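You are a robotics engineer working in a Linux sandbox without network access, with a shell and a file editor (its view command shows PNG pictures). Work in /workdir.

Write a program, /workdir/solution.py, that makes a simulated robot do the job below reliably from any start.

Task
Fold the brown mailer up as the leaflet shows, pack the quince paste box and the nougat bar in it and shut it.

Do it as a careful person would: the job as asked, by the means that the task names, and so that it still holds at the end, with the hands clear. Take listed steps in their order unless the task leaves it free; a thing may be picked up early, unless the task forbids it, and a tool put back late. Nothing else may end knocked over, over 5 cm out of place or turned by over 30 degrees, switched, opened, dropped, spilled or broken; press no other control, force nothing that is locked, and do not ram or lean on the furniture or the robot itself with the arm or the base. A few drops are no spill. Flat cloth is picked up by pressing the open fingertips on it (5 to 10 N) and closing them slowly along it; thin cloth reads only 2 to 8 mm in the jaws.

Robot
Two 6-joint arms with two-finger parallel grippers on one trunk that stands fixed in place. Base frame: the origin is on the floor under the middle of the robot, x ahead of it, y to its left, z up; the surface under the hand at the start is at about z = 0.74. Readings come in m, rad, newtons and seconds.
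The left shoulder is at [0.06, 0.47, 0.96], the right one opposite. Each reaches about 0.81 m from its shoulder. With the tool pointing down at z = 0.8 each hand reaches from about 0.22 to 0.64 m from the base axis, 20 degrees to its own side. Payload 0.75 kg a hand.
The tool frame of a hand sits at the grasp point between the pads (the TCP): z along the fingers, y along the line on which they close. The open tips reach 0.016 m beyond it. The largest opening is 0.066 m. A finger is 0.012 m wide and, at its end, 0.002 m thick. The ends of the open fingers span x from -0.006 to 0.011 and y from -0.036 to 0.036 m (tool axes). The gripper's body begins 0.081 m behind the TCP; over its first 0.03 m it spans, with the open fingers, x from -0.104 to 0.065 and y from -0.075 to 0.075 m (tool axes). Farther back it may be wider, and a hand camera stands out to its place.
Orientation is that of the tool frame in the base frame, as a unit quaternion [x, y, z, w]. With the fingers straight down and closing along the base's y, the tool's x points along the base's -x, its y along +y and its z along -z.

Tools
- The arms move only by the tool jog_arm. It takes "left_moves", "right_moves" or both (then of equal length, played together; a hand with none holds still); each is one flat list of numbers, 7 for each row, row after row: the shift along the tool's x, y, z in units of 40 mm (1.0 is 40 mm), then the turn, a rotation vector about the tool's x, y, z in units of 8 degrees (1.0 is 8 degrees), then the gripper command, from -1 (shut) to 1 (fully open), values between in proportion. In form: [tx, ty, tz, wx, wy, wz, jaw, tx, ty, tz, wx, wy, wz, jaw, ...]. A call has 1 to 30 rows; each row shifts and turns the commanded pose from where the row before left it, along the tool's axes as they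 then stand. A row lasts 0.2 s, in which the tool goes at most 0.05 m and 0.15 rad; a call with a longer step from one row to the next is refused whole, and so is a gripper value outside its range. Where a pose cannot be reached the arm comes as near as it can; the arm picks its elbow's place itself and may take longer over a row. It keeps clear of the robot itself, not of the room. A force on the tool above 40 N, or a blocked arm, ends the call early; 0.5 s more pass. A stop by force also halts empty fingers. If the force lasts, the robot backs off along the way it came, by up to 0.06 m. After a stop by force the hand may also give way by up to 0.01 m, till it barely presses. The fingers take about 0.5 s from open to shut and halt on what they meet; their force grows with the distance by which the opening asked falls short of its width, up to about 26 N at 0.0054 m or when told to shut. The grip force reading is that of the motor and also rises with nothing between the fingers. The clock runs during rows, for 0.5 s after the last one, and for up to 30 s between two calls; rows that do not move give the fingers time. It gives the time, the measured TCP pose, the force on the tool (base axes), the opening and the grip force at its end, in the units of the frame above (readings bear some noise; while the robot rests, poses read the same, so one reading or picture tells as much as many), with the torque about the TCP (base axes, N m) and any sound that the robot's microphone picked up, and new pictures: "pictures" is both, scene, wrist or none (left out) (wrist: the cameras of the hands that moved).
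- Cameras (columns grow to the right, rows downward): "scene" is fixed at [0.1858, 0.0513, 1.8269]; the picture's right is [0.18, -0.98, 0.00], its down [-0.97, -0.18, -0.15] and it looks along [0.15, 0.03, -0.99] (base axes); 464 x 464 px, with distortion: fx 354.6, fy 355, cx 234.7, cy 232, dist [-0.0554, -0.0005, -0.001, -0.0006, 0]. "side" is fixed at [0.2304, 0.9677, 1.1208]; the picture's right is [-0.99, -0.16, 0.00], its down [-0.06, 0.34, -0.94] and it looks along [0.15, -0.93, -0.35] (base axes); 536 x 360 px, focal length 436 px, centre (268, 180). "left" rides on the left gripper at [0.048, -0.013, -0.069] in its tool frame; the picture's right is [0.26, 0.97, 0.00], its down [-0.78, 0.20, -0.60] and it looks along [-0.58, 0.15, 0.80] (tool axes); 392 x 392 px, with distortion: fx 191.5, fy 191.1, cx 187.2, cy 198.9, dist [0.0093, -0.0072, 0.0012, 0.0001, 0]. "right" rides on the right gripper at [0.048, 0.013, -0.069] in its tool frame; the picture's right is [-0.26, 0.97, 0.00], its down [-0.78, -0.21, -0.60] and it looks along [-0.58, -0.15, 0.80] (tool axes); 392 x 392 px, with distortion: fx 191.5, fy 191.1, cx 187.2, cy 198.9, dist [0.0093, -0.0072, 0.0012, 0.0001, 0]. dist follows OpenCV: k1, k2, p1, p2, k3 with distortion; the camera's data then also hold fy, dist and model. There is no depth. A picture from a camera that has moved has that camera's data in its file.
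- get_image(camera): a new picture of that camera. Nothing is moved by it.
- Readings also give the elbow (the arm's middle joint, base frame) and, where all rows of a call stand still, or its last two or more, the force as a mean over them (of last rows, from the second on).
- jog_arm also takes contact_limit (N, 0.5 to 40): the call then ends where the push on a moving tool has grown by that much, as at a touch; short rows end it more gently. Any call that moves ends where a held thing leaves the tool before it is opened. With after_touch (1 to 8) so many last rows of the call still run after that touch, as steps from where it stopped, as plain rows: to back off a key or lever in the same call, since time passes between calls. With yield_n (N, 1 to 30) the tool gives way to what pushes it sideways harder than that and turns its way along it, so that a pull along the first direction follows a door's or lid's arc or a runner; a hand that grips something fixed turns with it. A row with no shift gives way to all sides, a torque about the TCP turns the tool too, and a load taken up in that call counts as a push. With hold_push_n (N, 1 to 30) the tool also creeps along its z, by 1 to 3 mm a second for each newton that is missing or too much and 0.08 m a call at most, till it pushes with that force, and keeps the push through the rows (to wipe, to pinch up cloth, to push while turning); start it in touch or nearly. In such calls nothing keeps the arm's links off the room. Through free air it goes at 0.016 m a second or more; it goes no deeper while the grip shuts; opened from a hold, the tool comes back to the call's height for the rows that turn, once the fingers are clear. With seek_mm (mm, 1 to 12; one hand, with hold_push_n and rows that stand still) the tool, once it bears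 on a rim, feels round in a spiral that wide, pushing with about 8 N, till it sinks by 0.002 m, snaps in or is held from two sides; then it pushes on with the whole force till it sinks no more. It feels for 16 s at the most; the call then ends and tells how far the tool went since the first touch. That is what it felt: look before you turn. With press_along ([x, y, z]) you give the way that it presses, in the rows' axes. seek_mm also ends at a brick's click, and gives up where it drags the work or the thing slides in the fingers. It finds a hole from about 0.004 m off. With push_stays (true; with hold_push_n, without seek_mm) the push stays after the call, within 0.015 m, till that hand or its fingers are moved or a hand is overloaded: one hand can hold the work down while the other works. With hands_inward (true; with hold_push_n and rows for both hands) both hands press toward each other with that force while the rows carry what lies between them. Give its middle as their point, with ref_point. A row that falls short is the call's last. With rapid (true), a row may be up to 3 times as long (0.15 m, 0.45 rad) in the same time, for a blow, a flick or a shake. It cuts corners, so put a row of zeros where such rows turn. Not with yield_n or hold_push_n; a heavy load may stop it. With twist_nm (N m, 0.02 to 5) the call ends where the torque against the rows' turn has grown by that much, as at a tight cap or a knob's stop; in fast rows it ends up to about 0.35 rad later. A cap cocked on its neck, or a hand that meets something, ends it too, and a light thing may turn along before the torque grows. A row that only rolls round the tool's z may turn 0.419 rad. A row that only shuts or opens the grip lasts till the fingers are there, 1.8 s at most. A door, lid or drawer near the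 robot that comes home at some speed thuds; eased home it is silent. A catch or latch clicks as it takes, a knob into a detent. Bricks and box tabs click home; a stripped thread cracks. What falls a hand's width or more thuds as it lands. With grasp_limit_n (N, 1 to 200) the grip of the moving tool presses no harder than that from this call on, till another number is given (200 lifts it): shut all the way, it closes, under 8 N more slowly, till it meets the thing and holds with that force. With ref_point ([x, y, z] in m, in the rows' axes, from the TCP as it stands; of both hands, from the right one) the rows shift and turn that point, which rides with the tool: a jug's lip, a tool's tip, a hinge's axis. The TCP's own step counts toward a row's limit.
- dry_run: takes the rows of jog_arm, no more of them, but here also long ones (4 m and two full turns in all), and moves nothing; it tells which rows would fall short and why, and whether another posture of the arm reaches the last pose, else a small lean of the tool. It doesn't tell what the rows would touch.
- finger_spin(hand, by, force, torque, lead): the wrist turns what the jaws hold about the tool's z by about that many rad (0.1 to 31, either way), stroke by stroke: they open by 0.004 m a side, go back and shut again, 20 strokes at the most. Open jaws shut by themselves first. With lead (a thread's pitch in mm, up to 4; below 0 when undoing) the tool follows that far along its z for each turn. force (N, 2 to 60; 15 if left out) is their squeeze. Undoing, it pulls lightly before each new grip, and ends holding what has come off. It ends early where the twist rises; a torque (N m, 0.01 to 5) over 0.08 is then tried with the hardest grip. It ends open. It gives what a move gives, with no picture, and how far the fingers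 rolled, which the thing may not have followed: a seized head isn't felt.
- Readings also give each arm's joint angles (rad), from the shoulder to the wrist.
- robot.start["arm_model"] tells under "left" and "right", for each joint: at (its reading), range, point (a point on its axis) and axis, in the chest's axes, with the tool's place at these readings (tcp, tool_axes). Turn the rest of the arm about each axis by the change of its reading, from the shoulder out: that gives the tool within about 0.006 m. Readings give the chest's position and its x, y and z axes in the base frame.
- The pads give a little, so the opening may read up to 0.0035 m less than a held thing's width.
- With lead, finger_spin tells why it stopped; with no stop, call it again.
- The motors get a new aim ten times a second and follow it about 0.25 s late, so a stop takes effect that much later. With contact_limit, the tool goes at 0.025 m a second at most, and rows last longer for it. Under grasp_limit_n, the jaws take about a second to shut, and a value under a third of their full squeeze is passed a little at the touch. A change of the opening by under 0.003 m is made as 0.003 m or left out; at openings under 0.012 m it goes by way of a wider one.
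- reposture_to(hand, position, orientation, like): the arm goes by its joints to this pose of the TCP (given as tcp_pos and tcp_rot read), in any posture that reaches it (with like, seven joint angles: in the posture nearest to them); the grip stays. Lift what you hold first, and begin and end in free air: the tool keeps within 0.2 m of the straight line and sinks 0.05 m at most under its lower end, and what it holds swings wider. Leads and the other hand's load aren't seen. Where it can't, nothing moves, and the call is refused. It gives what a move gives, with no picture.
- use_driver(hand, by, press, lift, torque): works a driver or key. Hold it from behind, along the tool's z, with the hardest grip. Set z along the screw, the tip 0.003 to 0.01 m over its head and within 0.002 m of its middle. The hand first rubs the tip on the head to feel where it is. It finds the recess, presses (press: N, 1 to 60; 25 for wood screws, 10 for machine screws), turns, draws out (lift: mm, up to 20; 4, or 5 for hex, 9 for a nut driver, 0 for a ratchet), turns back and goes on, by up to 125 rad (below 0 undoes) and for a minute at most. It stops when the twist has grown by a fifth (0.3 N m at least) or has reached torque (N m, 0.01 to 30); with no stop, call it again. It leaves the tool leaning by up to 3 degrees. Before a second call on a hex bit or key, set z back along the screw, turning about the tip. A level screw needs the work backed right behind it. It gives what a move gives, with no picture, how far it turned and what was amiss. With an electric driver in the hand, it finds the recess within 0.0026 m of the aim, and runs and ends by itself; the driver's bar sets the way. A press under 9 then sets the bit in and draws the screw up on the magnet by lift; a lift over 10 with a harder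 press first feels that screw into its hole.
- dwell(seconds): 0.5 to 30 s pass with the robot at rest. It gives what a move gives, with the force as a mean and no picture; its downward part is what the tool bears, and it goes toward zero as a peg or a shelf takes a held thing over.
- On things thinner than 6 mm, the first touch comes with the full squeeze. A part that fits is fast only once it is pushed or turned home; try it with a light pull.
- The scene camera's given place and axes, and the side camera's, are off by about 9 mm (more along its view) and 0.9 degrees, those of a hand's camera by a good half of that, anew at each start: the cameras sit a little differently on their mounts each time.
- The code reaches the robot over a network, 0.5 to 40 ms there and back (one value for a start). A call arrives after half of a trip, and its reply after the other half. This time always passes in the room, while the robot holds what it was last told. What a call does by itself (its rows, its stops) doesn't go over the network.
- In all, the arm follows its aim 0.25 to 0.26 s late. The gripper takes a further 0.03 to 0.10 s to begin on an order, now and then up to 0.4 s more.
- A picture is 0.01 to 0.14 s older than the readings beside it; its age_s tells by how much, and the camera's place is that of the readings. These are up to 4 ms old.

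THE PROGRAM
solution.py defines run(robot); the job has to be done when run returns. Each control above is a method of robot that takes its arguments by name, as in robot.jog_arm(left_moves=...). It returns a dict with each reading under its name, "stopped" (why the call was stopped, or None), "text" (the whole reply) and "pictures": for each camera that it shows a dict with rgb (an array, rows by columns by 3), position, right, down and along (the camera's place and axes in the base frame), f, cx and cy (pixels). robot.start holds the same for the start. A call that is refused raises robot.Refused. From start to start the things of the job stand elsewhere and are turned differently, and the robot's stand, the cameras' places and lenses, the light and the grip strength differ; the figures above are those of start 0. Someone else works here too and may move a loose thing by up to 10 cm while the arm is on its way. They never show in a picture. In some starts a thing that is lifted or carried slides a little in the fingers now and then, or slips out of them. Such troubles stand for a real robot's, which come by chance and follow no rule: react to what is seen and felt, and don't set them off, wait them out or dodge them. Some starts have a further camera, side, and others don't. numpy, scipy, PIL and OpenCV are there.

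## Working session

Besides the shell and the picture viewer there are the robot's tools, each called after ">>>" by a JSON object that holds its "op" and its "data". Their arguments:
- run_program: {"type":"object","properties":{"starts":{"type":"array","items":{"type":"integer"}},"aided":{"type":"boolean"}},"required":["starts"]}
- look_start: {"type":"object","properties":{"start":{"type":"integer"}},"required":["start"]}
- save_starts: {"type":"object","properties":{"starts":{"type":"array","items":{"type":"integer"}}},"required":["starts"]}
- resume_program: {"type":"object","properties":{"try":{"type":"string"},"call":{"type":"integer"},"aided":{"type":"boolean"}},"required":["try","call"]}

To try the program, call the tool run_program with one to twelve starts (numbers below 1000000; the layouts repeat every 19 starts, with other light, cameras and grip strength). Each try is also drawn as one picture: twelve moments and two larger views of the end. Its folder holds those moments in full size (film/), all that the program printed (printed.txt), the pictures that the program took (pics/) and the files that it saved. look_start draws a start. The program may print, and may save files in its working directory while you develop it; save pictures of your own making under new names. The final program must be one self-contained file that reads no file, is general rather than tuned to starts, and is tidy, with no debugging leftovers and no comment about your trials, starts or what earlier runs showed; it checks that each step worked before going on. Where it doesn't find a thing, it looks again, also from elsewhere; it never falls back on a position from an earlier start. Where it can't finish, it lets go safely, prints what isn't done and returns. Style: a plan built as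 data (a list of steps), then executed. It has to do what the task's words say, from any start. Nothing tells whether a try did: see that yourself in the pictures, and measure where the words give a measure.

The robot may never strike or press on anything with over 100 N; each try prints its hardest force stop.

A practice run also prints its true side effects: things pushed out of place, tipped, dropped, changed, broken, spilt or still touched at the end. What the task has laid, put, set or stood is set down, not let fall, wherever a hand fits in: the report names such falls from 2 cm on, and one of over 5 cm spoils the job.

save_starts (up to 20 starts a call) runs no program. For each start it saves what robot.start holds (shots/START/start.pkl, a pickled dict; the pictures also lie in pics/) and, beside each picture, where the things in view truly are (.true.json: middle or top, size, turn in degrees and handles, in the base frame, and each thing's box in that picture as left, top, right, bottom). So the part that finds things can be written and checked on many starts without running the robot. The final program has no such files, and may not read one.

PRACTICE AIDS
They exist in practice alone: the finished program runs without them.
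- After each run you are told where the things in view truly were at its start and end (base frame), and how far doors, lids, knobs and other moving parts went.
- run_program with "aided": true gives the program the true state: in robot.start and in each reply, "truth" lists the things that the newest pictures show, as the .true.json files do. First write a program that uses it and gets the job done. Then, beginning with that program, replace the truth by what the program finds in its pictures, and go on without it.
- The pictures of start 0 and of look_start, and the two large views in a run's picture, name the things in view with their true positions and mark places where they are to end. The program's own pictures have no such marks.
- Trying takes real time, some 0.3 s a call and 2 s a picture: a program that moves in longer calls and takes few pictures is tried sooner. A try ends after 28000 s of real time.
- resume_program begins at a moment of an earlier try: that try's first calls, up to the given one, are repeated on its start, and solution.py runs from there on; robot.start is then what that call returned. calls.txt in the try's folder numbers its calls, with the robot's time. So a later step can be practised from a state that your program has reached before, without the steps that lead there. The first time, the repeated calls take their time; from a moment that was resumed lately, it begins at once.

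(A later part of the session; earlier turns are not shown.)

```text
truly, parts that move: brown mailer left back ear turns from 90 (shut) to 0 (open) degrees: 0 at the start, -44.5 to 146.7 on the way, 89.5 at the end; brown mailer left outer wall turns from 90 (shut) to 0 (open) degrees: -0 at the start, -0.1 to 90.4 on the way, 89.6 at the end; brown mailer left wall top turns from 90 (shut) to 0 (open) degrees: 0 at the start, -0.1 to 99.1 on the way, 90.2 at the end; brown mailer left inner wall turns from 90 (shut) to 0 (open) degrees: 0 at the start, 0 to 109.6 on the way, 89.2 at the end; brown mailer left lid wing turns from 90 (shut) to 0 (open) degrees: 0 at the start, -0.6 to 166.1 on the way, 97.6 at the end; brown mailer back wall turns from 90 (shut) to 0 (open) degrees: -0 at the start, -0.1 to 162.9 on the way, 90.9 at the end; brown mailer left front ear turns from 90 (shut) to 0 (open) degrees: -0 at the start, -44.5 to 144.8 on the way, 89.5 at the end; brown mailer right inner wall turns from 90 (shut) to 0 (open) degrees: 0 at the start, 0 to 110 on the way, 88.7 at the end
The mailer is folded, packed and shut.

start 54: the program ran to its end; ended at 1499 s after 593 calls; force stops 0; side effects: none; picture: runs/068_start54/film.png
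truly, at the start (base frame, m): brown mailer middle [0.348, 0.02, 0.741], turned -90.0 degrees; quince paste box middle [0.358, -0.381, 0.749], turned 108.0 degrees; brown mailer inside top [0.352, 0.02, 0.743], turned -90.0 degrees; nougat bar middle [0.392, 0.396, 0.749], turned -118.0 degrees; brown mailer left inner wall middle [0.348, 0.214, 0.741], turned to 0.0 degrees (shut 90.0, open 0.0); brown mailer left wall top middle [0.348, 0.18, 0.741], turned to 0.0 degrees (shut 90.0, open 0.0); brown mailer left outer wall middle [0.348, 0.145, 0.741], turned to -0.0 degrees (shut 90.0, open 0.0); brown mailer left back ear middle [0.435, 0.135, 0.741], turned to 0.0 degrees (shut 90.0, open 0.0); brown mailer left front ear middle [0.261, 0.135, 0.741], turned to -0.0 degrees (shut 90.0, open 0.0); brown mailer right wall top middle [0.348, -0.14, 0.741], turned to 0.0 degrees (shut 90.0, open 0.0); brown mailer right inner wall middle [0.348, -0.174, 0.741], turned to 0.0 degrees (shut 90.0, open 0.0); brown mailer right outer wall middle [0.348, -0.105, 0.741], turned to -0.0 degrees (shut 90.0, open 0.0); brown mailer right front ear middle [0.261, -0.095, 0.741], turned to -0.0 degrees (shut 90.0, open 0.0); brown mailer left lid wing middle [0.523, 0.125, 0.741], turned to 0.0 degrees (shut 90.0, open 0.0); brown mailer right back ear middle [0.435, -0.095, 0.741], turned to 0.0 degrees (shut 90.0, open 0.0); brown mailer back wall middle [0.436, 0.02, 0.741], turned to -0.0 degrees (shut 90.0, open 0.0)
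truly, at the end (base frame, m): brown mailer middle [0.37, 0.026, 0.742], turned -91.0 degrees; quince paste box middle [0.394, 0.025, 0.752], turned -91.0 degrees; brown mailer inside top [0.374, 0.026, 0.743], turned -91.0 degrees; nougat bar middle [0.343, 0.03, 0.752], turned 89.0 degrees; brown mailer right wall top middle [0.368, -0.064, 0.804], turned to 94.9 degrees (shut 90.0, open 0.0); brown mailer left wall top middle [0.372, 0.117, 0.804], turned to 90.6 degrees (shut 90.0, open 0.0); brown mailer right back ear middle [0.399, -0.064, 0.771], turned to 89.5 degrees (shut 90.0, open 0.0); brown mailer right outer wall middle [0.368, -0.067, 0.773], turned to 89.6 degrees (shut 90.0, open 0.0); brown mailer left back ear middle [0.403, 0.116, 0.771], turned to 89.5 degrees (shut 90.0, open 0.0); brown mailer left outer wall middle [0.372, 0.12, 0.773], turned to 89.6 degrees (shut 90.0, open 0.0); brown mailer right lid wing middle [0.369, -0.053, 0.779], turned to 95.3 degrees (shut 90.0, open 0.0); brown mailer right inner wall middle [0.368, -0.06, 0.773], turned to 84.7 degrees (shut 90.0, open 0.0); brown mailer left lid wing middle [0.373, 0.105, 0.779], turned to 98.2 degrees (shut 90.0, open 0.0); brown mailer left inner wall middle [0.372, 0.113, 0.773], turned to 88.7 degrees (shut 90.0, open 0.0); brown mailer right front ear middle [0.336, -0.063, 0.772], turned to 89.5 degrees (shut 90.0, open 0.0); brown mailer left front ear middle [0.34, 0.117, 0.772], turned to 89.5 degrees (shut 90.0, open 0.0)
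truly, parts that move: brown mailer left inner wall turns from 90 (shut) to 0 (open) degrees: 0 at the start, 0 to 109.5 on the way, 88.7 at the end; brown mailer left wall top turns from 90 (shut) to 0 (open) degrees: 0 at the start, -0.2 to 99.5 on the way, 90.6 at the end; brown mailer left outer wall turns from 90 (shut) to 0 (open) degrees: -0 at the start, -0.1 to 90.4 on the way, 89.6 at the end; brown mailer left back ear turns from 90 (shut) to 0 (open) degrees: 0 at the start, -44.4 to 147.3 on the way, 89.5 at the end; brown mailer left front ear turns from 90 (shut) to 0 (open) degrees: -0 at the start, -36.3 to 142.9 on the way, 89.5 at the end; brown mailer right wall top turns from 90 (shut) to 0 (open) degrees: 0 at the start, -0.1 to 99.2 on the way, 94.9 at the end; brown mailer right inner wall turns from 90 (shut) to 0 (open) degrees: 0 at the start, -0.1 to 107.5 on the way, 84.7 at the end; brown mailer right outer wall turns from 90 (shut) to 0 (open) degrees: -0 at the start, -0 to 90.4 on the way, 89.6 at the end
The mailer is folded, packed and shut.
```

```bash
cd /workdir; python endmont.py 068; grep -n "left the tool" runs/068_start50/calls.txt | cut -c1-250; head -3 runs/068_start50/calls.txt | cut -c1-250
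```

```text
1 0.8 s reposture_to
2 1.5 s reposture_to
3 6.1 s jog_arm
```

View /workdir/endmont.png

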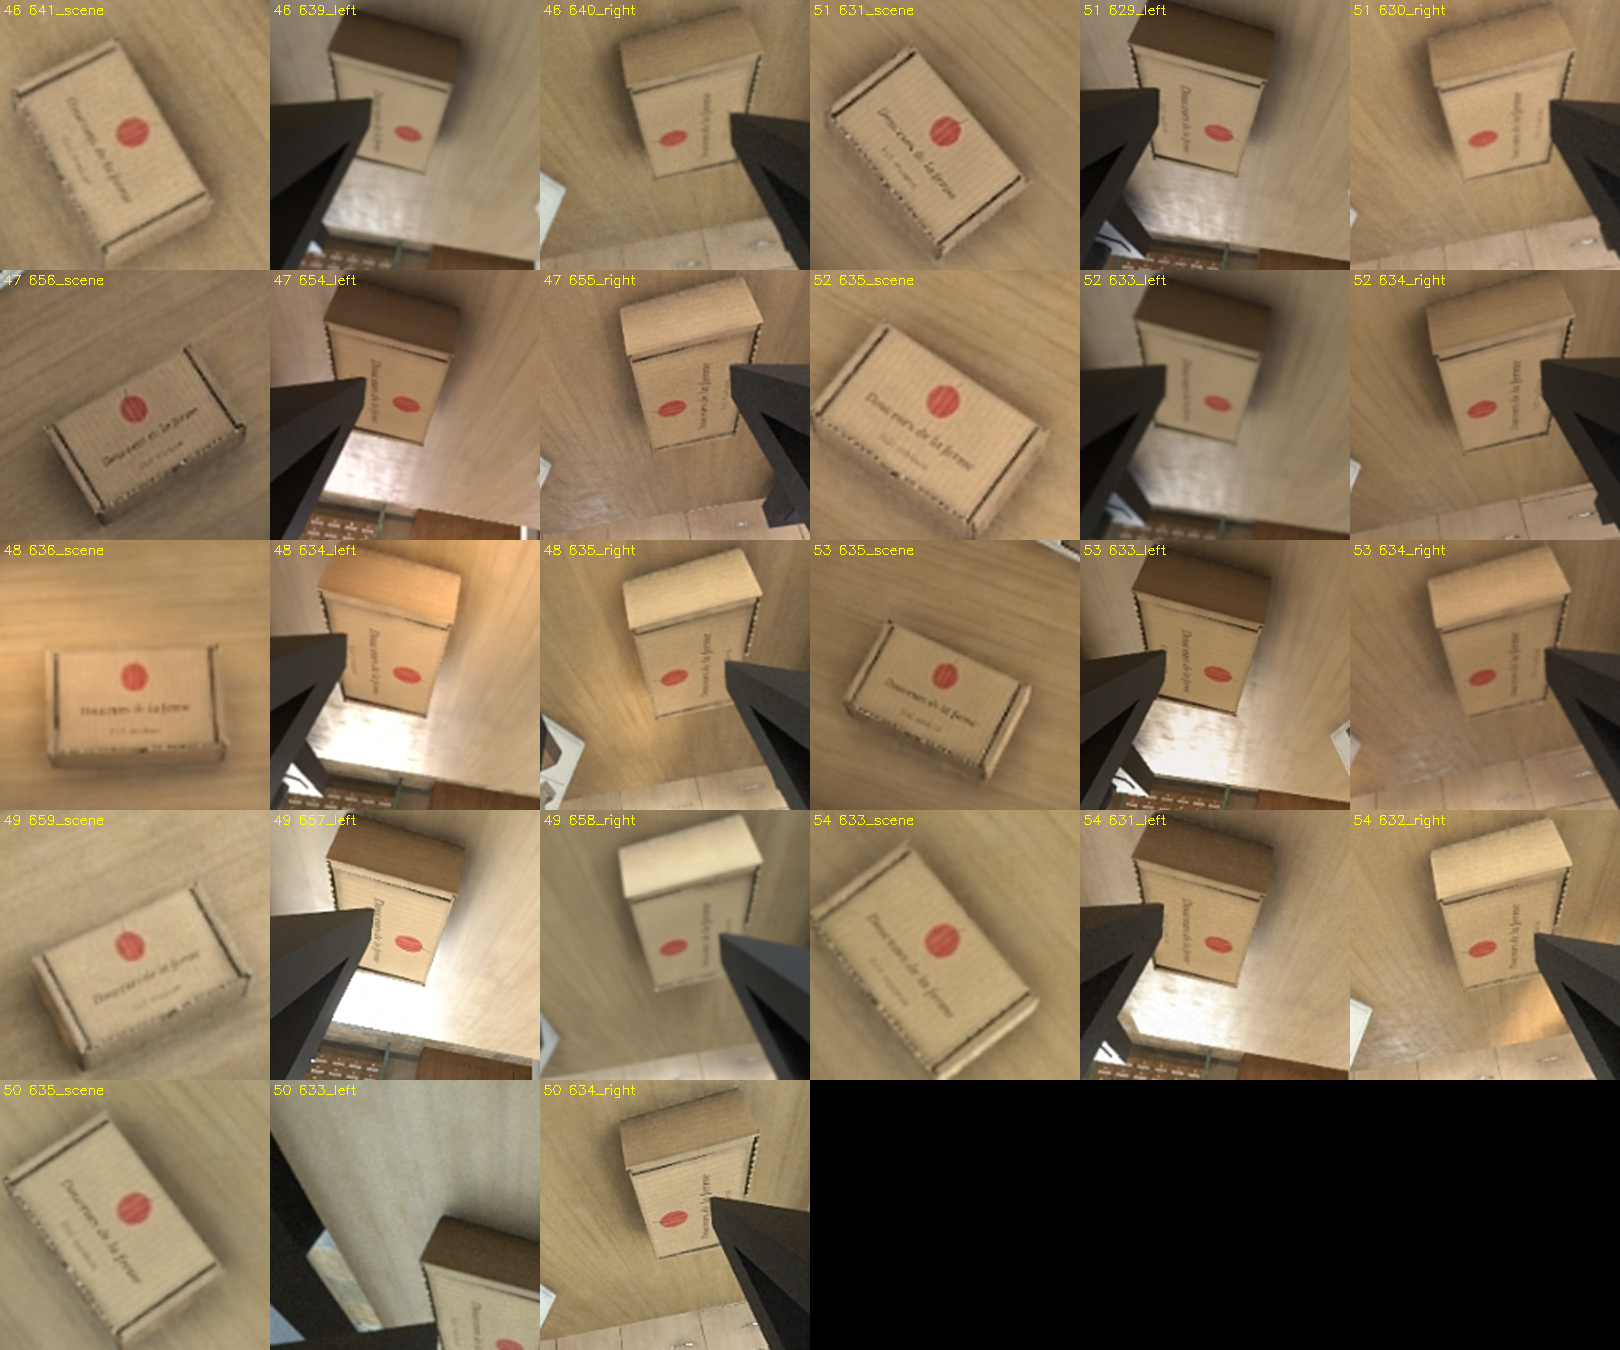

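```bash
cd /workdir; cat src/p5.py
```

```text
# ---------------------------------------------------------------------------------------------
# Actions: the goods

def grip_axes(arm, point, yaw, tilt=0):
    """Of the two ways to grip across a direction, the one that twists the wrist least."""
    def twist(axes):
        try:
            return abs(arm.solve(point, axes)[5])
        except Trouble:
            return np.inf
    return min((lean(0, tilt, yaw + half) for half in (0, 180)), key=twist)


def find_good(job, good):
    """Look for a good where it was last seen, then from other places. Returns the arm that saw it."""
    x, y, _ = job.pose
    spots = [vec(370, y + good.side * 380), vec(360, y + good.side * 220), vec(x, y), vec(470, y + good.side * 300),
             vec(290, y + good.side * 300), vec(360, y + good.side * 540), vec(360, y - good.side * 300)]
    if good in job.goods:
        spots.insert(0, job.goods.pop(good).middle[:2])
    for spot in spots:
        arm = job.arms.arm[good.side if good.side * (spot[1] - y) > -60 else -good.side]
        way = Way(vec(*spot, TABLE + 200) + vec(35, arm.side * 60, 0), lean(-90 * arm.side, 17, 0), OPEN)
        try:
            job.arms.travel({arm: [way, way]})
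        except Trouble:
            continue
        place = job.measure(arm, good, spot)
        if place:
            job.goods[good] = place
            return arm
        job.park()
    raise Trouble(f'the {good.name} is nowhere to be seen')


def holds(arm, size):
    return abs(arm.width - size[1]) < 5


def take(job, arm, good):
    """Grip a good across its width. It is measured again on the way down, in case it was moved."""
    for height in (130, 50, 50, 50):
        place = job.goods[good]
        axes = grip_axes(arm, place.middle, place.yaw)
        job.arms.travel({arm: [Way(place.middle + height * Z, axes, OPEN)] * 2})
        now = job.measure(arm, good, place.middle[:2])
        if now is None:
            raise Trouble(f'the {good.name} is no longer there')
        job.goods[good] = now
        if height == 50 and np.linalg.norm(now.middle - place.middle) < 6:
            break
    axes = grip_axes(arm, now.middle, now.yaw)
    job.arms.travel({arm: [Way(now.middle + 45 * Z, axes)]})
    job.arms.move({arm: [Way(now.middle, axes)]}, step=12)
    job.arms.move({arm: [Way(now.middle, axes, 0)] * 8}, resumes=0, grasp_limit_n=20)
    if not holds(arm, now.size):
        put(job, arm, OPEN)
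        raise Trouble(f'the {good.name} is not in the fingers')


def put(job, arm, gap):
    """Open the fingers and draw them out."""
    point, axes = arm.goal
    job.arms.move({arm: [Way(point, axes, gap)] * 5}, grasp_limit_n=200)
    job.arms.move({arm: [Way(point - back * axes[:, 2], axes) for back in (20, 100)]}, step=20)


def crowding(job, good):
    """How far a good reaches into the room that the hands need beside the mailer."""
    if good not in job.goods:
        return np.inf
    middle, yaw, size = job.goods[good]
    half = (size[0] * abs(np.sin(np.radians(yaw))) + size[1] * abs(np.cos(np.radians(yaw)))) / 2
    return 292 + half - good.side * (middle[1] - folding_place(job)[1])


def make_room(job, good):
    arm = find_good(job, good)
    if crowding(job, good) > 0:
        take(job, arm, good)
        point, axes = arm.goal
        shift = good.side * (crowding(job, good) + 25) * Y
        job.arms.move({arm: [Way(point + each, axes) for each in (8 * Z, shift + 8 * Z, shift + Z)]},
                      step=15, resumes=0)
        put(job, arm, OPEN)
        job.goods[good] = job.goods[good]._replace(middle=point + shift)
        find_good(job, good)


def footprint(job, good):
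    """Where a good lies in the mailer's frame, and how far it reaches from there in x and y."""
    (middle, yaw, size), (origin, frame) = job.goods[good], floor_frame(job.pose)
    return (middle - origin) @ frame, abs(turn(Z, yaw - job.pose[2])) @ size / 2


def is_packed(job, good):
    return good in job.goods and (abs(footprint(job, good)[0]) < (42, 45, 48)).all()


def free_slot(job, good):
    """Where to release a good: along the front or back wall, or else on top of the other one.
    Returns the place in the mailer's frame, and the tilt that leans the hand away from the wall."""
    _, width, height = job.goods[good].size
    others = [footprint(job, other) for other in job.goods if other != good and is_packed(job, other)]
    for end in (1, -1):
        if all(abs(end * good.slot - middle[0]) > half[0] + width / 2 - 2 for middle, half in others):
            return vec(end * good.slot, 0, 12 + height / 2), end * good.tilt
    middle, half = others[0]
    return vec(np.clip(middle[0], -15, 15), 0, middle[2] + half[2] + 5 + height / 2), 0


def pack(job, good):
    """Carry a good over the side wall and lay it in. If that fails, it goes back where it was."""
    arm = find_good(job, good)
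    if is_packed(job, good):
        return
    take(job, arm, good)
    (point, axes), size = arm.goal, job.goods[good].size
    (origin, frame), (slot, tilt) = floor_frame(job.pose), free_slot(job, good)
    slot, height = origin + frame @ slot, max(point[2] + 25, TABLE + 110)
    lifted = Way(vec(*point[:2], height), axes)
    try:
        laid = frame @ grip_axes(arm, slot, 90, tilt)
        job.arms.move({arm: [lifted]}, step=20, resumes=0)
        job.arms.move({arm: arm.route([Way(origin + frame @ vec(-10, arm.side * 160, 115), laid),
                                       Way(slot - 85 * laid[:, 2], laid)])}, step=25, resumes=0)
        if not holds(arm, size):
            raise Trouble(f'the {good.name} has slipped out of the fingers')
        job.arms.move({arm: [Way(slot, laid)]}, step=12, resumes=0)
    except Trouble:
        job.arms.wait(1)
        if holds(arm, size):
            job.arms.travel({arm: [Way(vec(*arm.goal[0][:2], height), arm.goal[1]), lifted]})
            job.arms.move({arm: [Way(point + Z, axes)]}, step=12)
        else:
            job.goods[good] = job.goods[good]._replace(middle=arm.goal[0])
        raise
    put(job, arm, size[1] + 6)
    job.goods[good] = Place(slot, job.pose[2] + 90, size)
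    find_good(job, good)


# ---------------------------------------------------------------------------------------------
# The plan

EAR_IN, UPRIGHT, TRIES = 83, 85, 4
LEFT, RIGHT, NEAR = 1, -1, 'near'

# action and lack are called with the job and the subject; lack tells how much is missing of the
# step's result. After two attempts a lack of `slack` is accepted. rests gives the angles at which
# the creases that the action works on should come to rest. The steps in `needs` are checked, and
# repeated if need be, before each attempt.
Step = namedtuple('Step', 'name action subject lack slack rests needs', defaults=(0, {}, ()))


def crease(name, side):
    return name if name in PANELS else (name, side)


def short_of(least):
    """By how many degrees the named creases are bent too little."""
    return lambda job, side: max(angle - job.angles[crease(name, side)] for name, angle in least.items())


def astray(job, place):
    return max(abs(job.pose[:2] - place(job)).max() - 8, 2 * (abs(job.pose[2]) - 6))


def wings_flat(job, _):
    return min(7 - job.angles['wing', raised_side(job)], 8 - job.angles['back'])


def walls_leaning(job, side):
    return 0 if job.standing(LEFT) or job.standing(RIGHT) else short_of({'front': UPRIGHT, 'back': UPRIGHT})(job, side)


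def flap_flat(job, side):
    return 17 - job.roll(side)


def wall_loose(job, side):
    return (side not in job.clicked) + 2 * (not job.standing(side))


def lid_ajar(job, _):
    return 175 - job.angles['back'] - job.angles['lid']


def unpacked(job, good):
    return not is_packed(job, good)


ROOM = [Step('make room beside the mailer', make_room, good, crowding) for good in (QUINCE, NOUGAT)]
TO_FLAT_PLACE, TO_FOLDING_PLACE, TO_PACKING_PLACE = (
    Step('slide the mailer into place', drag, place, astray, 4) for place in (flat_place, folding_place, packing_place))
WING_RAISED = Step('raise a wing', pry_wing, NEAR, wings_flat, 1, {'wing': 11}, [TO_FLAT_PLACE])
FRONT_RAISED = Step('raise the front wall', pry_front_wall, NEAR, short_of({'front': 19}), 4, {'front': 26},
                    [TO_FOLDING_PLACE])
EARS_IN = {side: Step('fold the ears in', fold_ears, side, short_of({'front ear': EAR_IN, 'back ear': EAR_IN}), 7,
                      {'front ear': 89, 'back ear': 89}, [TO_FOLDING_PLACE]) for side in (LEFT, RIGHT)}
WALLS_UPRIGHT = Step('set the walls upright', square_walls, NEAR, walls_leaning, 6, {'front': 88, 'back': 88})
SIDE_RAISED = {side: Step('raise a side wall', pry_side_wall, side, flap_flat, 3, {'inner': 23},
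                          [TO_FOLDING_PLACE]) for side in (LEFT, RIGHT)}
WINGS_UP = [Step('turn a wing up', raise_wing, side, short_of({'wing': 44}), 8, {'wing': 56}, [TO_FOLDING_PLACE])
            for side in (LEFT, RIGHT)]
WINGS_IN = [Step('fold a wing in', fold_wing, side, short_of({'wing': 89}), 6, {'wing': 98}) for side in (LEFT, RIGHT)]
TUCK_CREASED = Step('fold the tuck flap', crease_tuck, LEFT, short_of({'lid': -12, 'tuck': 50}), 8,
                    {'lid': 5, 'tuck': 59})

PLAN = [
    Step('find the flat mailer', calibrate, None, lambda job, _: job.scene is None),
    *ROOM,
    Step('lift the back wall', lift_back_wall, None, short_of({'back': 34}), 6, {'back': 47, 'lid': 0},
         [TO_FLAT_PLACE, WING_RAISED]),
    Step('fold the front wall up', fold_front_wall, NEAR, short_of({'front': 83}), 4, {'front': 90, 'front ears': -25},
         [TO_FOLDING_PLACE, FRONT_RAISED]),
    Step('fold the back wall up', fold_back_wall, NEAR, short_of({'back': 84}), 4,
         {'back': 92, 'lid': -48, 'back ears': -44}, [TO_FOLDING_PLACE]),
    *EARS_IN.values(),
    *[Step('roll a side wall in', roll_side_wall, side, wall_loose, 1,
           {'outer': 90, 'top': 90, 'inner': 90, 'front ear': 90, 'back ear': 90},
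           [TO_FOLDING_PLACE, EARS_IN[side], WALLS_UPRIGHT, SIDE_RAISED[side]]) for side in (LEFT, RIGHT)],
    *WINGS_UP,
    *[step._replace(needs=[TO_FOLDING_PLACE, *WINGS_UP]) for step in WINGS_IN],
    Step('pack the quince paste box', pack, QUINCE, unpacked, needs=[TO_PACKING_PLACE]),
    Step('pack the nougat bar', pack, NOUGAT, unpacked),
    TUCK_CREASED,
    Step('shut the lid', shut_lid, LEFT, lid_ajar, 0, {'lid': 91, 'tuck': 88}, [*WINGS_IN, TUCK_CREASED]),
]


def carry_out(job, step):
    """Repeat a step's action till its result is seen."""
    attempts = 0
    while step.lack(job, step.subject) > (step.slack if attempts >= 2 else 0):
        if attempts == TRIES:
            raise Trouble(f'{TRIES} attempts to {step.name} have failed')
        attempts += 1
        for need in step.needs:
            carry_out(job, need)
        subject = job.near_side() if step.subject == NEAR else step.subject
        try:
            step.action(job, subject)
        except Trouble as trouble:
            print(f'{step.name}: {trouble}')
            job.back_off()
        if job.scene is not None:
            job.look({crease(name.rstrip('s'), side): angle for name, angle in step.rests.items()
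                      for side in ((LEFT, RIGHT) if name.endswith('s') else [subject])})


def run(robot):
    job = Job(robot)
    for index, step in enumerate(PLAN):
        try:
            carry_out(job, step)
        except Trouble as trouble:
            job.back_off()
            print(f'Stopped: {trouble}. Not done: ' + '; '.join(each.name for each in PLAN[index:]))
            return
    print('The mailer is folded, packed and shut.')
```

```bash
cd /workdir; sed -n 470,545p runs/068_start50/calls.txt | tr '\n' ';'; echo; ls runs/068_start50/pics/*.png | sed 's/.*\///' | awk -F_ '$1>470' | tr '\n' ' '; cat runs/068_start50/pics/$(ls runs/068_start50/pics | grep json | tail -1)
```

```text
470 1243.7 s get_image;471 1243.8 s get_image;472 1243.8 s get_image;473 1253.2 s jog_arm;474 1253.2 s get_image;475 1255.3 s jog_arm;476 1255.3 s get_image;477 1257.2 s jog_arm;478 1257.2 s get_image;479 1259.0 s jog_arm;480 1260.4 s jog_arm;481 1263.3 s jog_arm;482 1265.5 s jog_arm;483 1267.0 s dwell;484 1268.3 s jog_arm;485 1269.0 s jog_arm;486 1271.6 s jog_arm;487 1272.3 s jog_arm;488 1275.6 s jog_arm;489 1276.3 s reposture_to;490 1277.0 s reposture_to;491 1277.1 s get_image;492 1277.1 s get_image;493 1277.2 s get_image;494 1286.5 s jog_arm;495 1286.5 s get_image;496 1288.6 s jog_arm;497 1288.7 s get_image;498 1290.5 s jog_arm;499 1290.6 s get_image;500 1291.9 s jog_arm;501 1293.3 s jog_arm;502 1296.2 s jog_arm;503 1297.8 s jog_arm;504 1303.1 s jog_arm;505 1305.2 s jog_arm;506 1307.0 s jog_arm;507 1308.5 s jog_arm;508 1313.2 s jog_arm;509 1313.3 s get_image;510 1318.2 s jog_arm;511 1318.9 s reposture_to;512 1319.7 s reposture_to;513 1319.7 s get_image;514 1319.7 s get_image;515 1319.8 s get_image;516 1327.6 s jog_arm;517 1327.7 s get_image;518 1330.9 s jog_arm;519 1330.9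 s get_image;520 1332.9 s jog_arm;521 1332.9 s get_image;522 1334.3 s jog_arm;523 1335.6 s jog_arm;524 1339.0 s jog_arm;525 1340.5 s jog_arm;526 1345.7 s jog_arm;527 1347.8 s jog_arm;528 1349.4 s jog_arm;529 1351.1 s jog_arm;530 1354.4 s jog_arm;531 1354.5 s get_image;532 1359.9 s jog_arm;533 1360.7 s reposture_to;534 1361.4 s reposture_to;535 1361.4 s get_image;536 1361.5 s get_image;537 1361.5 s get_image;538 1370.3 s jog_arm;539 1371.5 s jog_arm;540 1373.0 s jog_arm;541 1374.3 s jog_arm;542 1375.1 s jog_arm;543 1375.8 s jog_arm;544 1377.5 s jog_arm;545 1384.1 s jog_arm;
479_left.png 480_right.png 481_scene.png 490_left.png 491_right.png 492_scene.png 501_left.png 502_right.png 503_scene.png 512_left.png 513_right.png 514_scene.png 516_right.png 518_right.png 520_right.png 533_left.png 534_right.png 535_scene.png 537_right.png 539_right.png 541_right.png 551_right.png 555_left.png 556_right.png 557_scene.png 559_left.png 561_left.png 563_left.png 573_left.png 577_left.png 578_right.png 579_scene.png 601_left.png 602_right.png 603_scene.png 633_left.png 634_right.png 635_scene.png {"position": [0.1894, -0.1929, 1.7573], "right": [0.7815, -0.6239, 0.0], "down": [-0.595, -0.7454, -0.3006], "along": [0.1875, 0.235, -0.9537], "f": 404.5, "cx": 234.7, "cy": 232.0, "fy": 404.9, "dist": [-0.0554, -0.0005, -0.001, -0.0006, 0], "model": "radial", "age_s": 0.098}
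```

```bash
cd /workdir; python - <<'E'
import cv2, numpy as np
d='runs/068_start50/pics/'
fs=['520_right','533_left','535_scene','537_right','541_right','551_right','557_scene','573_left']
t=[]
for f in fs:
    im=cv2.resize(cv2.imread(d+f+'.png'),(400,400)); cv2.putText(im,f,(3,14),0,0.5,(0,255,255),1); t.append(im)
cv2.imwrite('slip50.png',np.vstack([np.hstack(t[:4]),np.hstack(t[4:])]))
E
```

```text
(no output)
```

View /workdir/slip50.png

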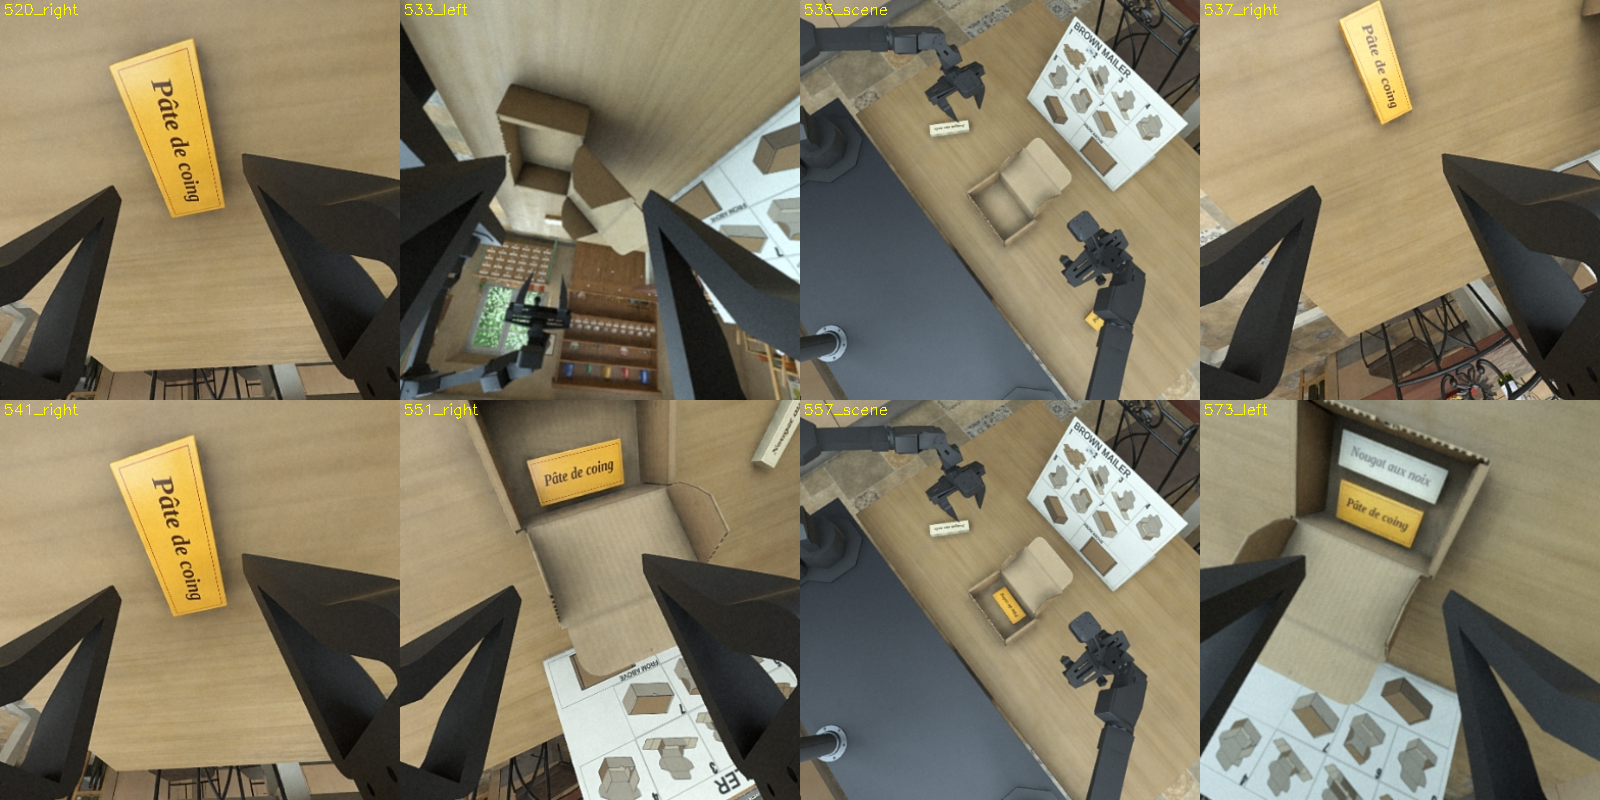

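```bash
cd /workdir; cmp solution.py good_067.py && cmp solution.py runs/068_start54/solution.py && echo "same file as tried"; python -m py_compile solution.py && echo compiles; grep -nE "^(import|from) " solution.py; echo "-- file use / aids / trial talk:"; grep -nEi "\bopen\(|np\.load|np\.save|pickle|imwrite|imread|truth|debug|\brun [0-9]|start [0-9]|trial" solution.py; echo "-- prints:"; grep -n "print(" solution.py; echo "-- messages in the 19 tries:"; grep -H -v "folded, packed and shut" runs/06[78]_start*/printed.txt | cut -c1-170; grep -l "folded, packed and shut" runs/06[78]_start*/printed.txt | wc -l
```

```text
same file as tried
compiles
11:from collections import namedtuple
12:from copy import copy
14:import cv2
15:import numpy as np
16:from scipy.ndimage import map_coordinates, shift as shifted, uniform_filter1d
17:from scipy.optimize import least_squares
18:from scipy.spatial.transform import Rotation
-- file use / aids / trial talk:
718:        trials = [{**best, name: best[name] + change, **({other: best[other] - change} if other else {})}
720:        best = max(trials, key=lambda trial: agreement(maps, pose, trial, panels) - surprise(trial, anchors))
-- prints:
1554:def footprint(job, good):
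1561:    return good in job.goods and (abs(footprint(job, good)[0]) < (42, 45, 48)).all()
1568:    others = [footprint(job, other) for other in job.goods if other != good and is_packed(job, other)]
1709:            print(f'{step.name}: {trouble}')
1723:            print(f'Stopped: {trouble}. Not done: ' + '; '.join(each.name for each in PLAN[index:]))
1725:    print('The mailer is folded, packed and shut.')
-- messages in the 19 tries:
runs/067_start43/printed.txt:set the walls upright: stopped in row 5 (left hand): the force on the tool passed its limit at 44 N (the readings are from after the stop); t
runs/068_start46/printed.txt:roll a side wall in: stopped in row 2 (right hand): the force on the tool passed its limit at 40 N (the readings are from after the stop); th
runs/068_start48/printed.txt:roll a side wall in: stopped in row 2 (left hand): the force on the tool passed its limit at 40 N (the readings are from after the stop); the
runs/068_start49/printed.txt:slide the mailer into place: stopped in row 4 (left hand): the force on the tool passed its limit at 40 N (the readings are from after the st
runs/068_start50/printed.txt:pack the quince paste box: stopped in row 5 (right hand): the held thing left the tool; the commanded pose is now the measured one
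19
```

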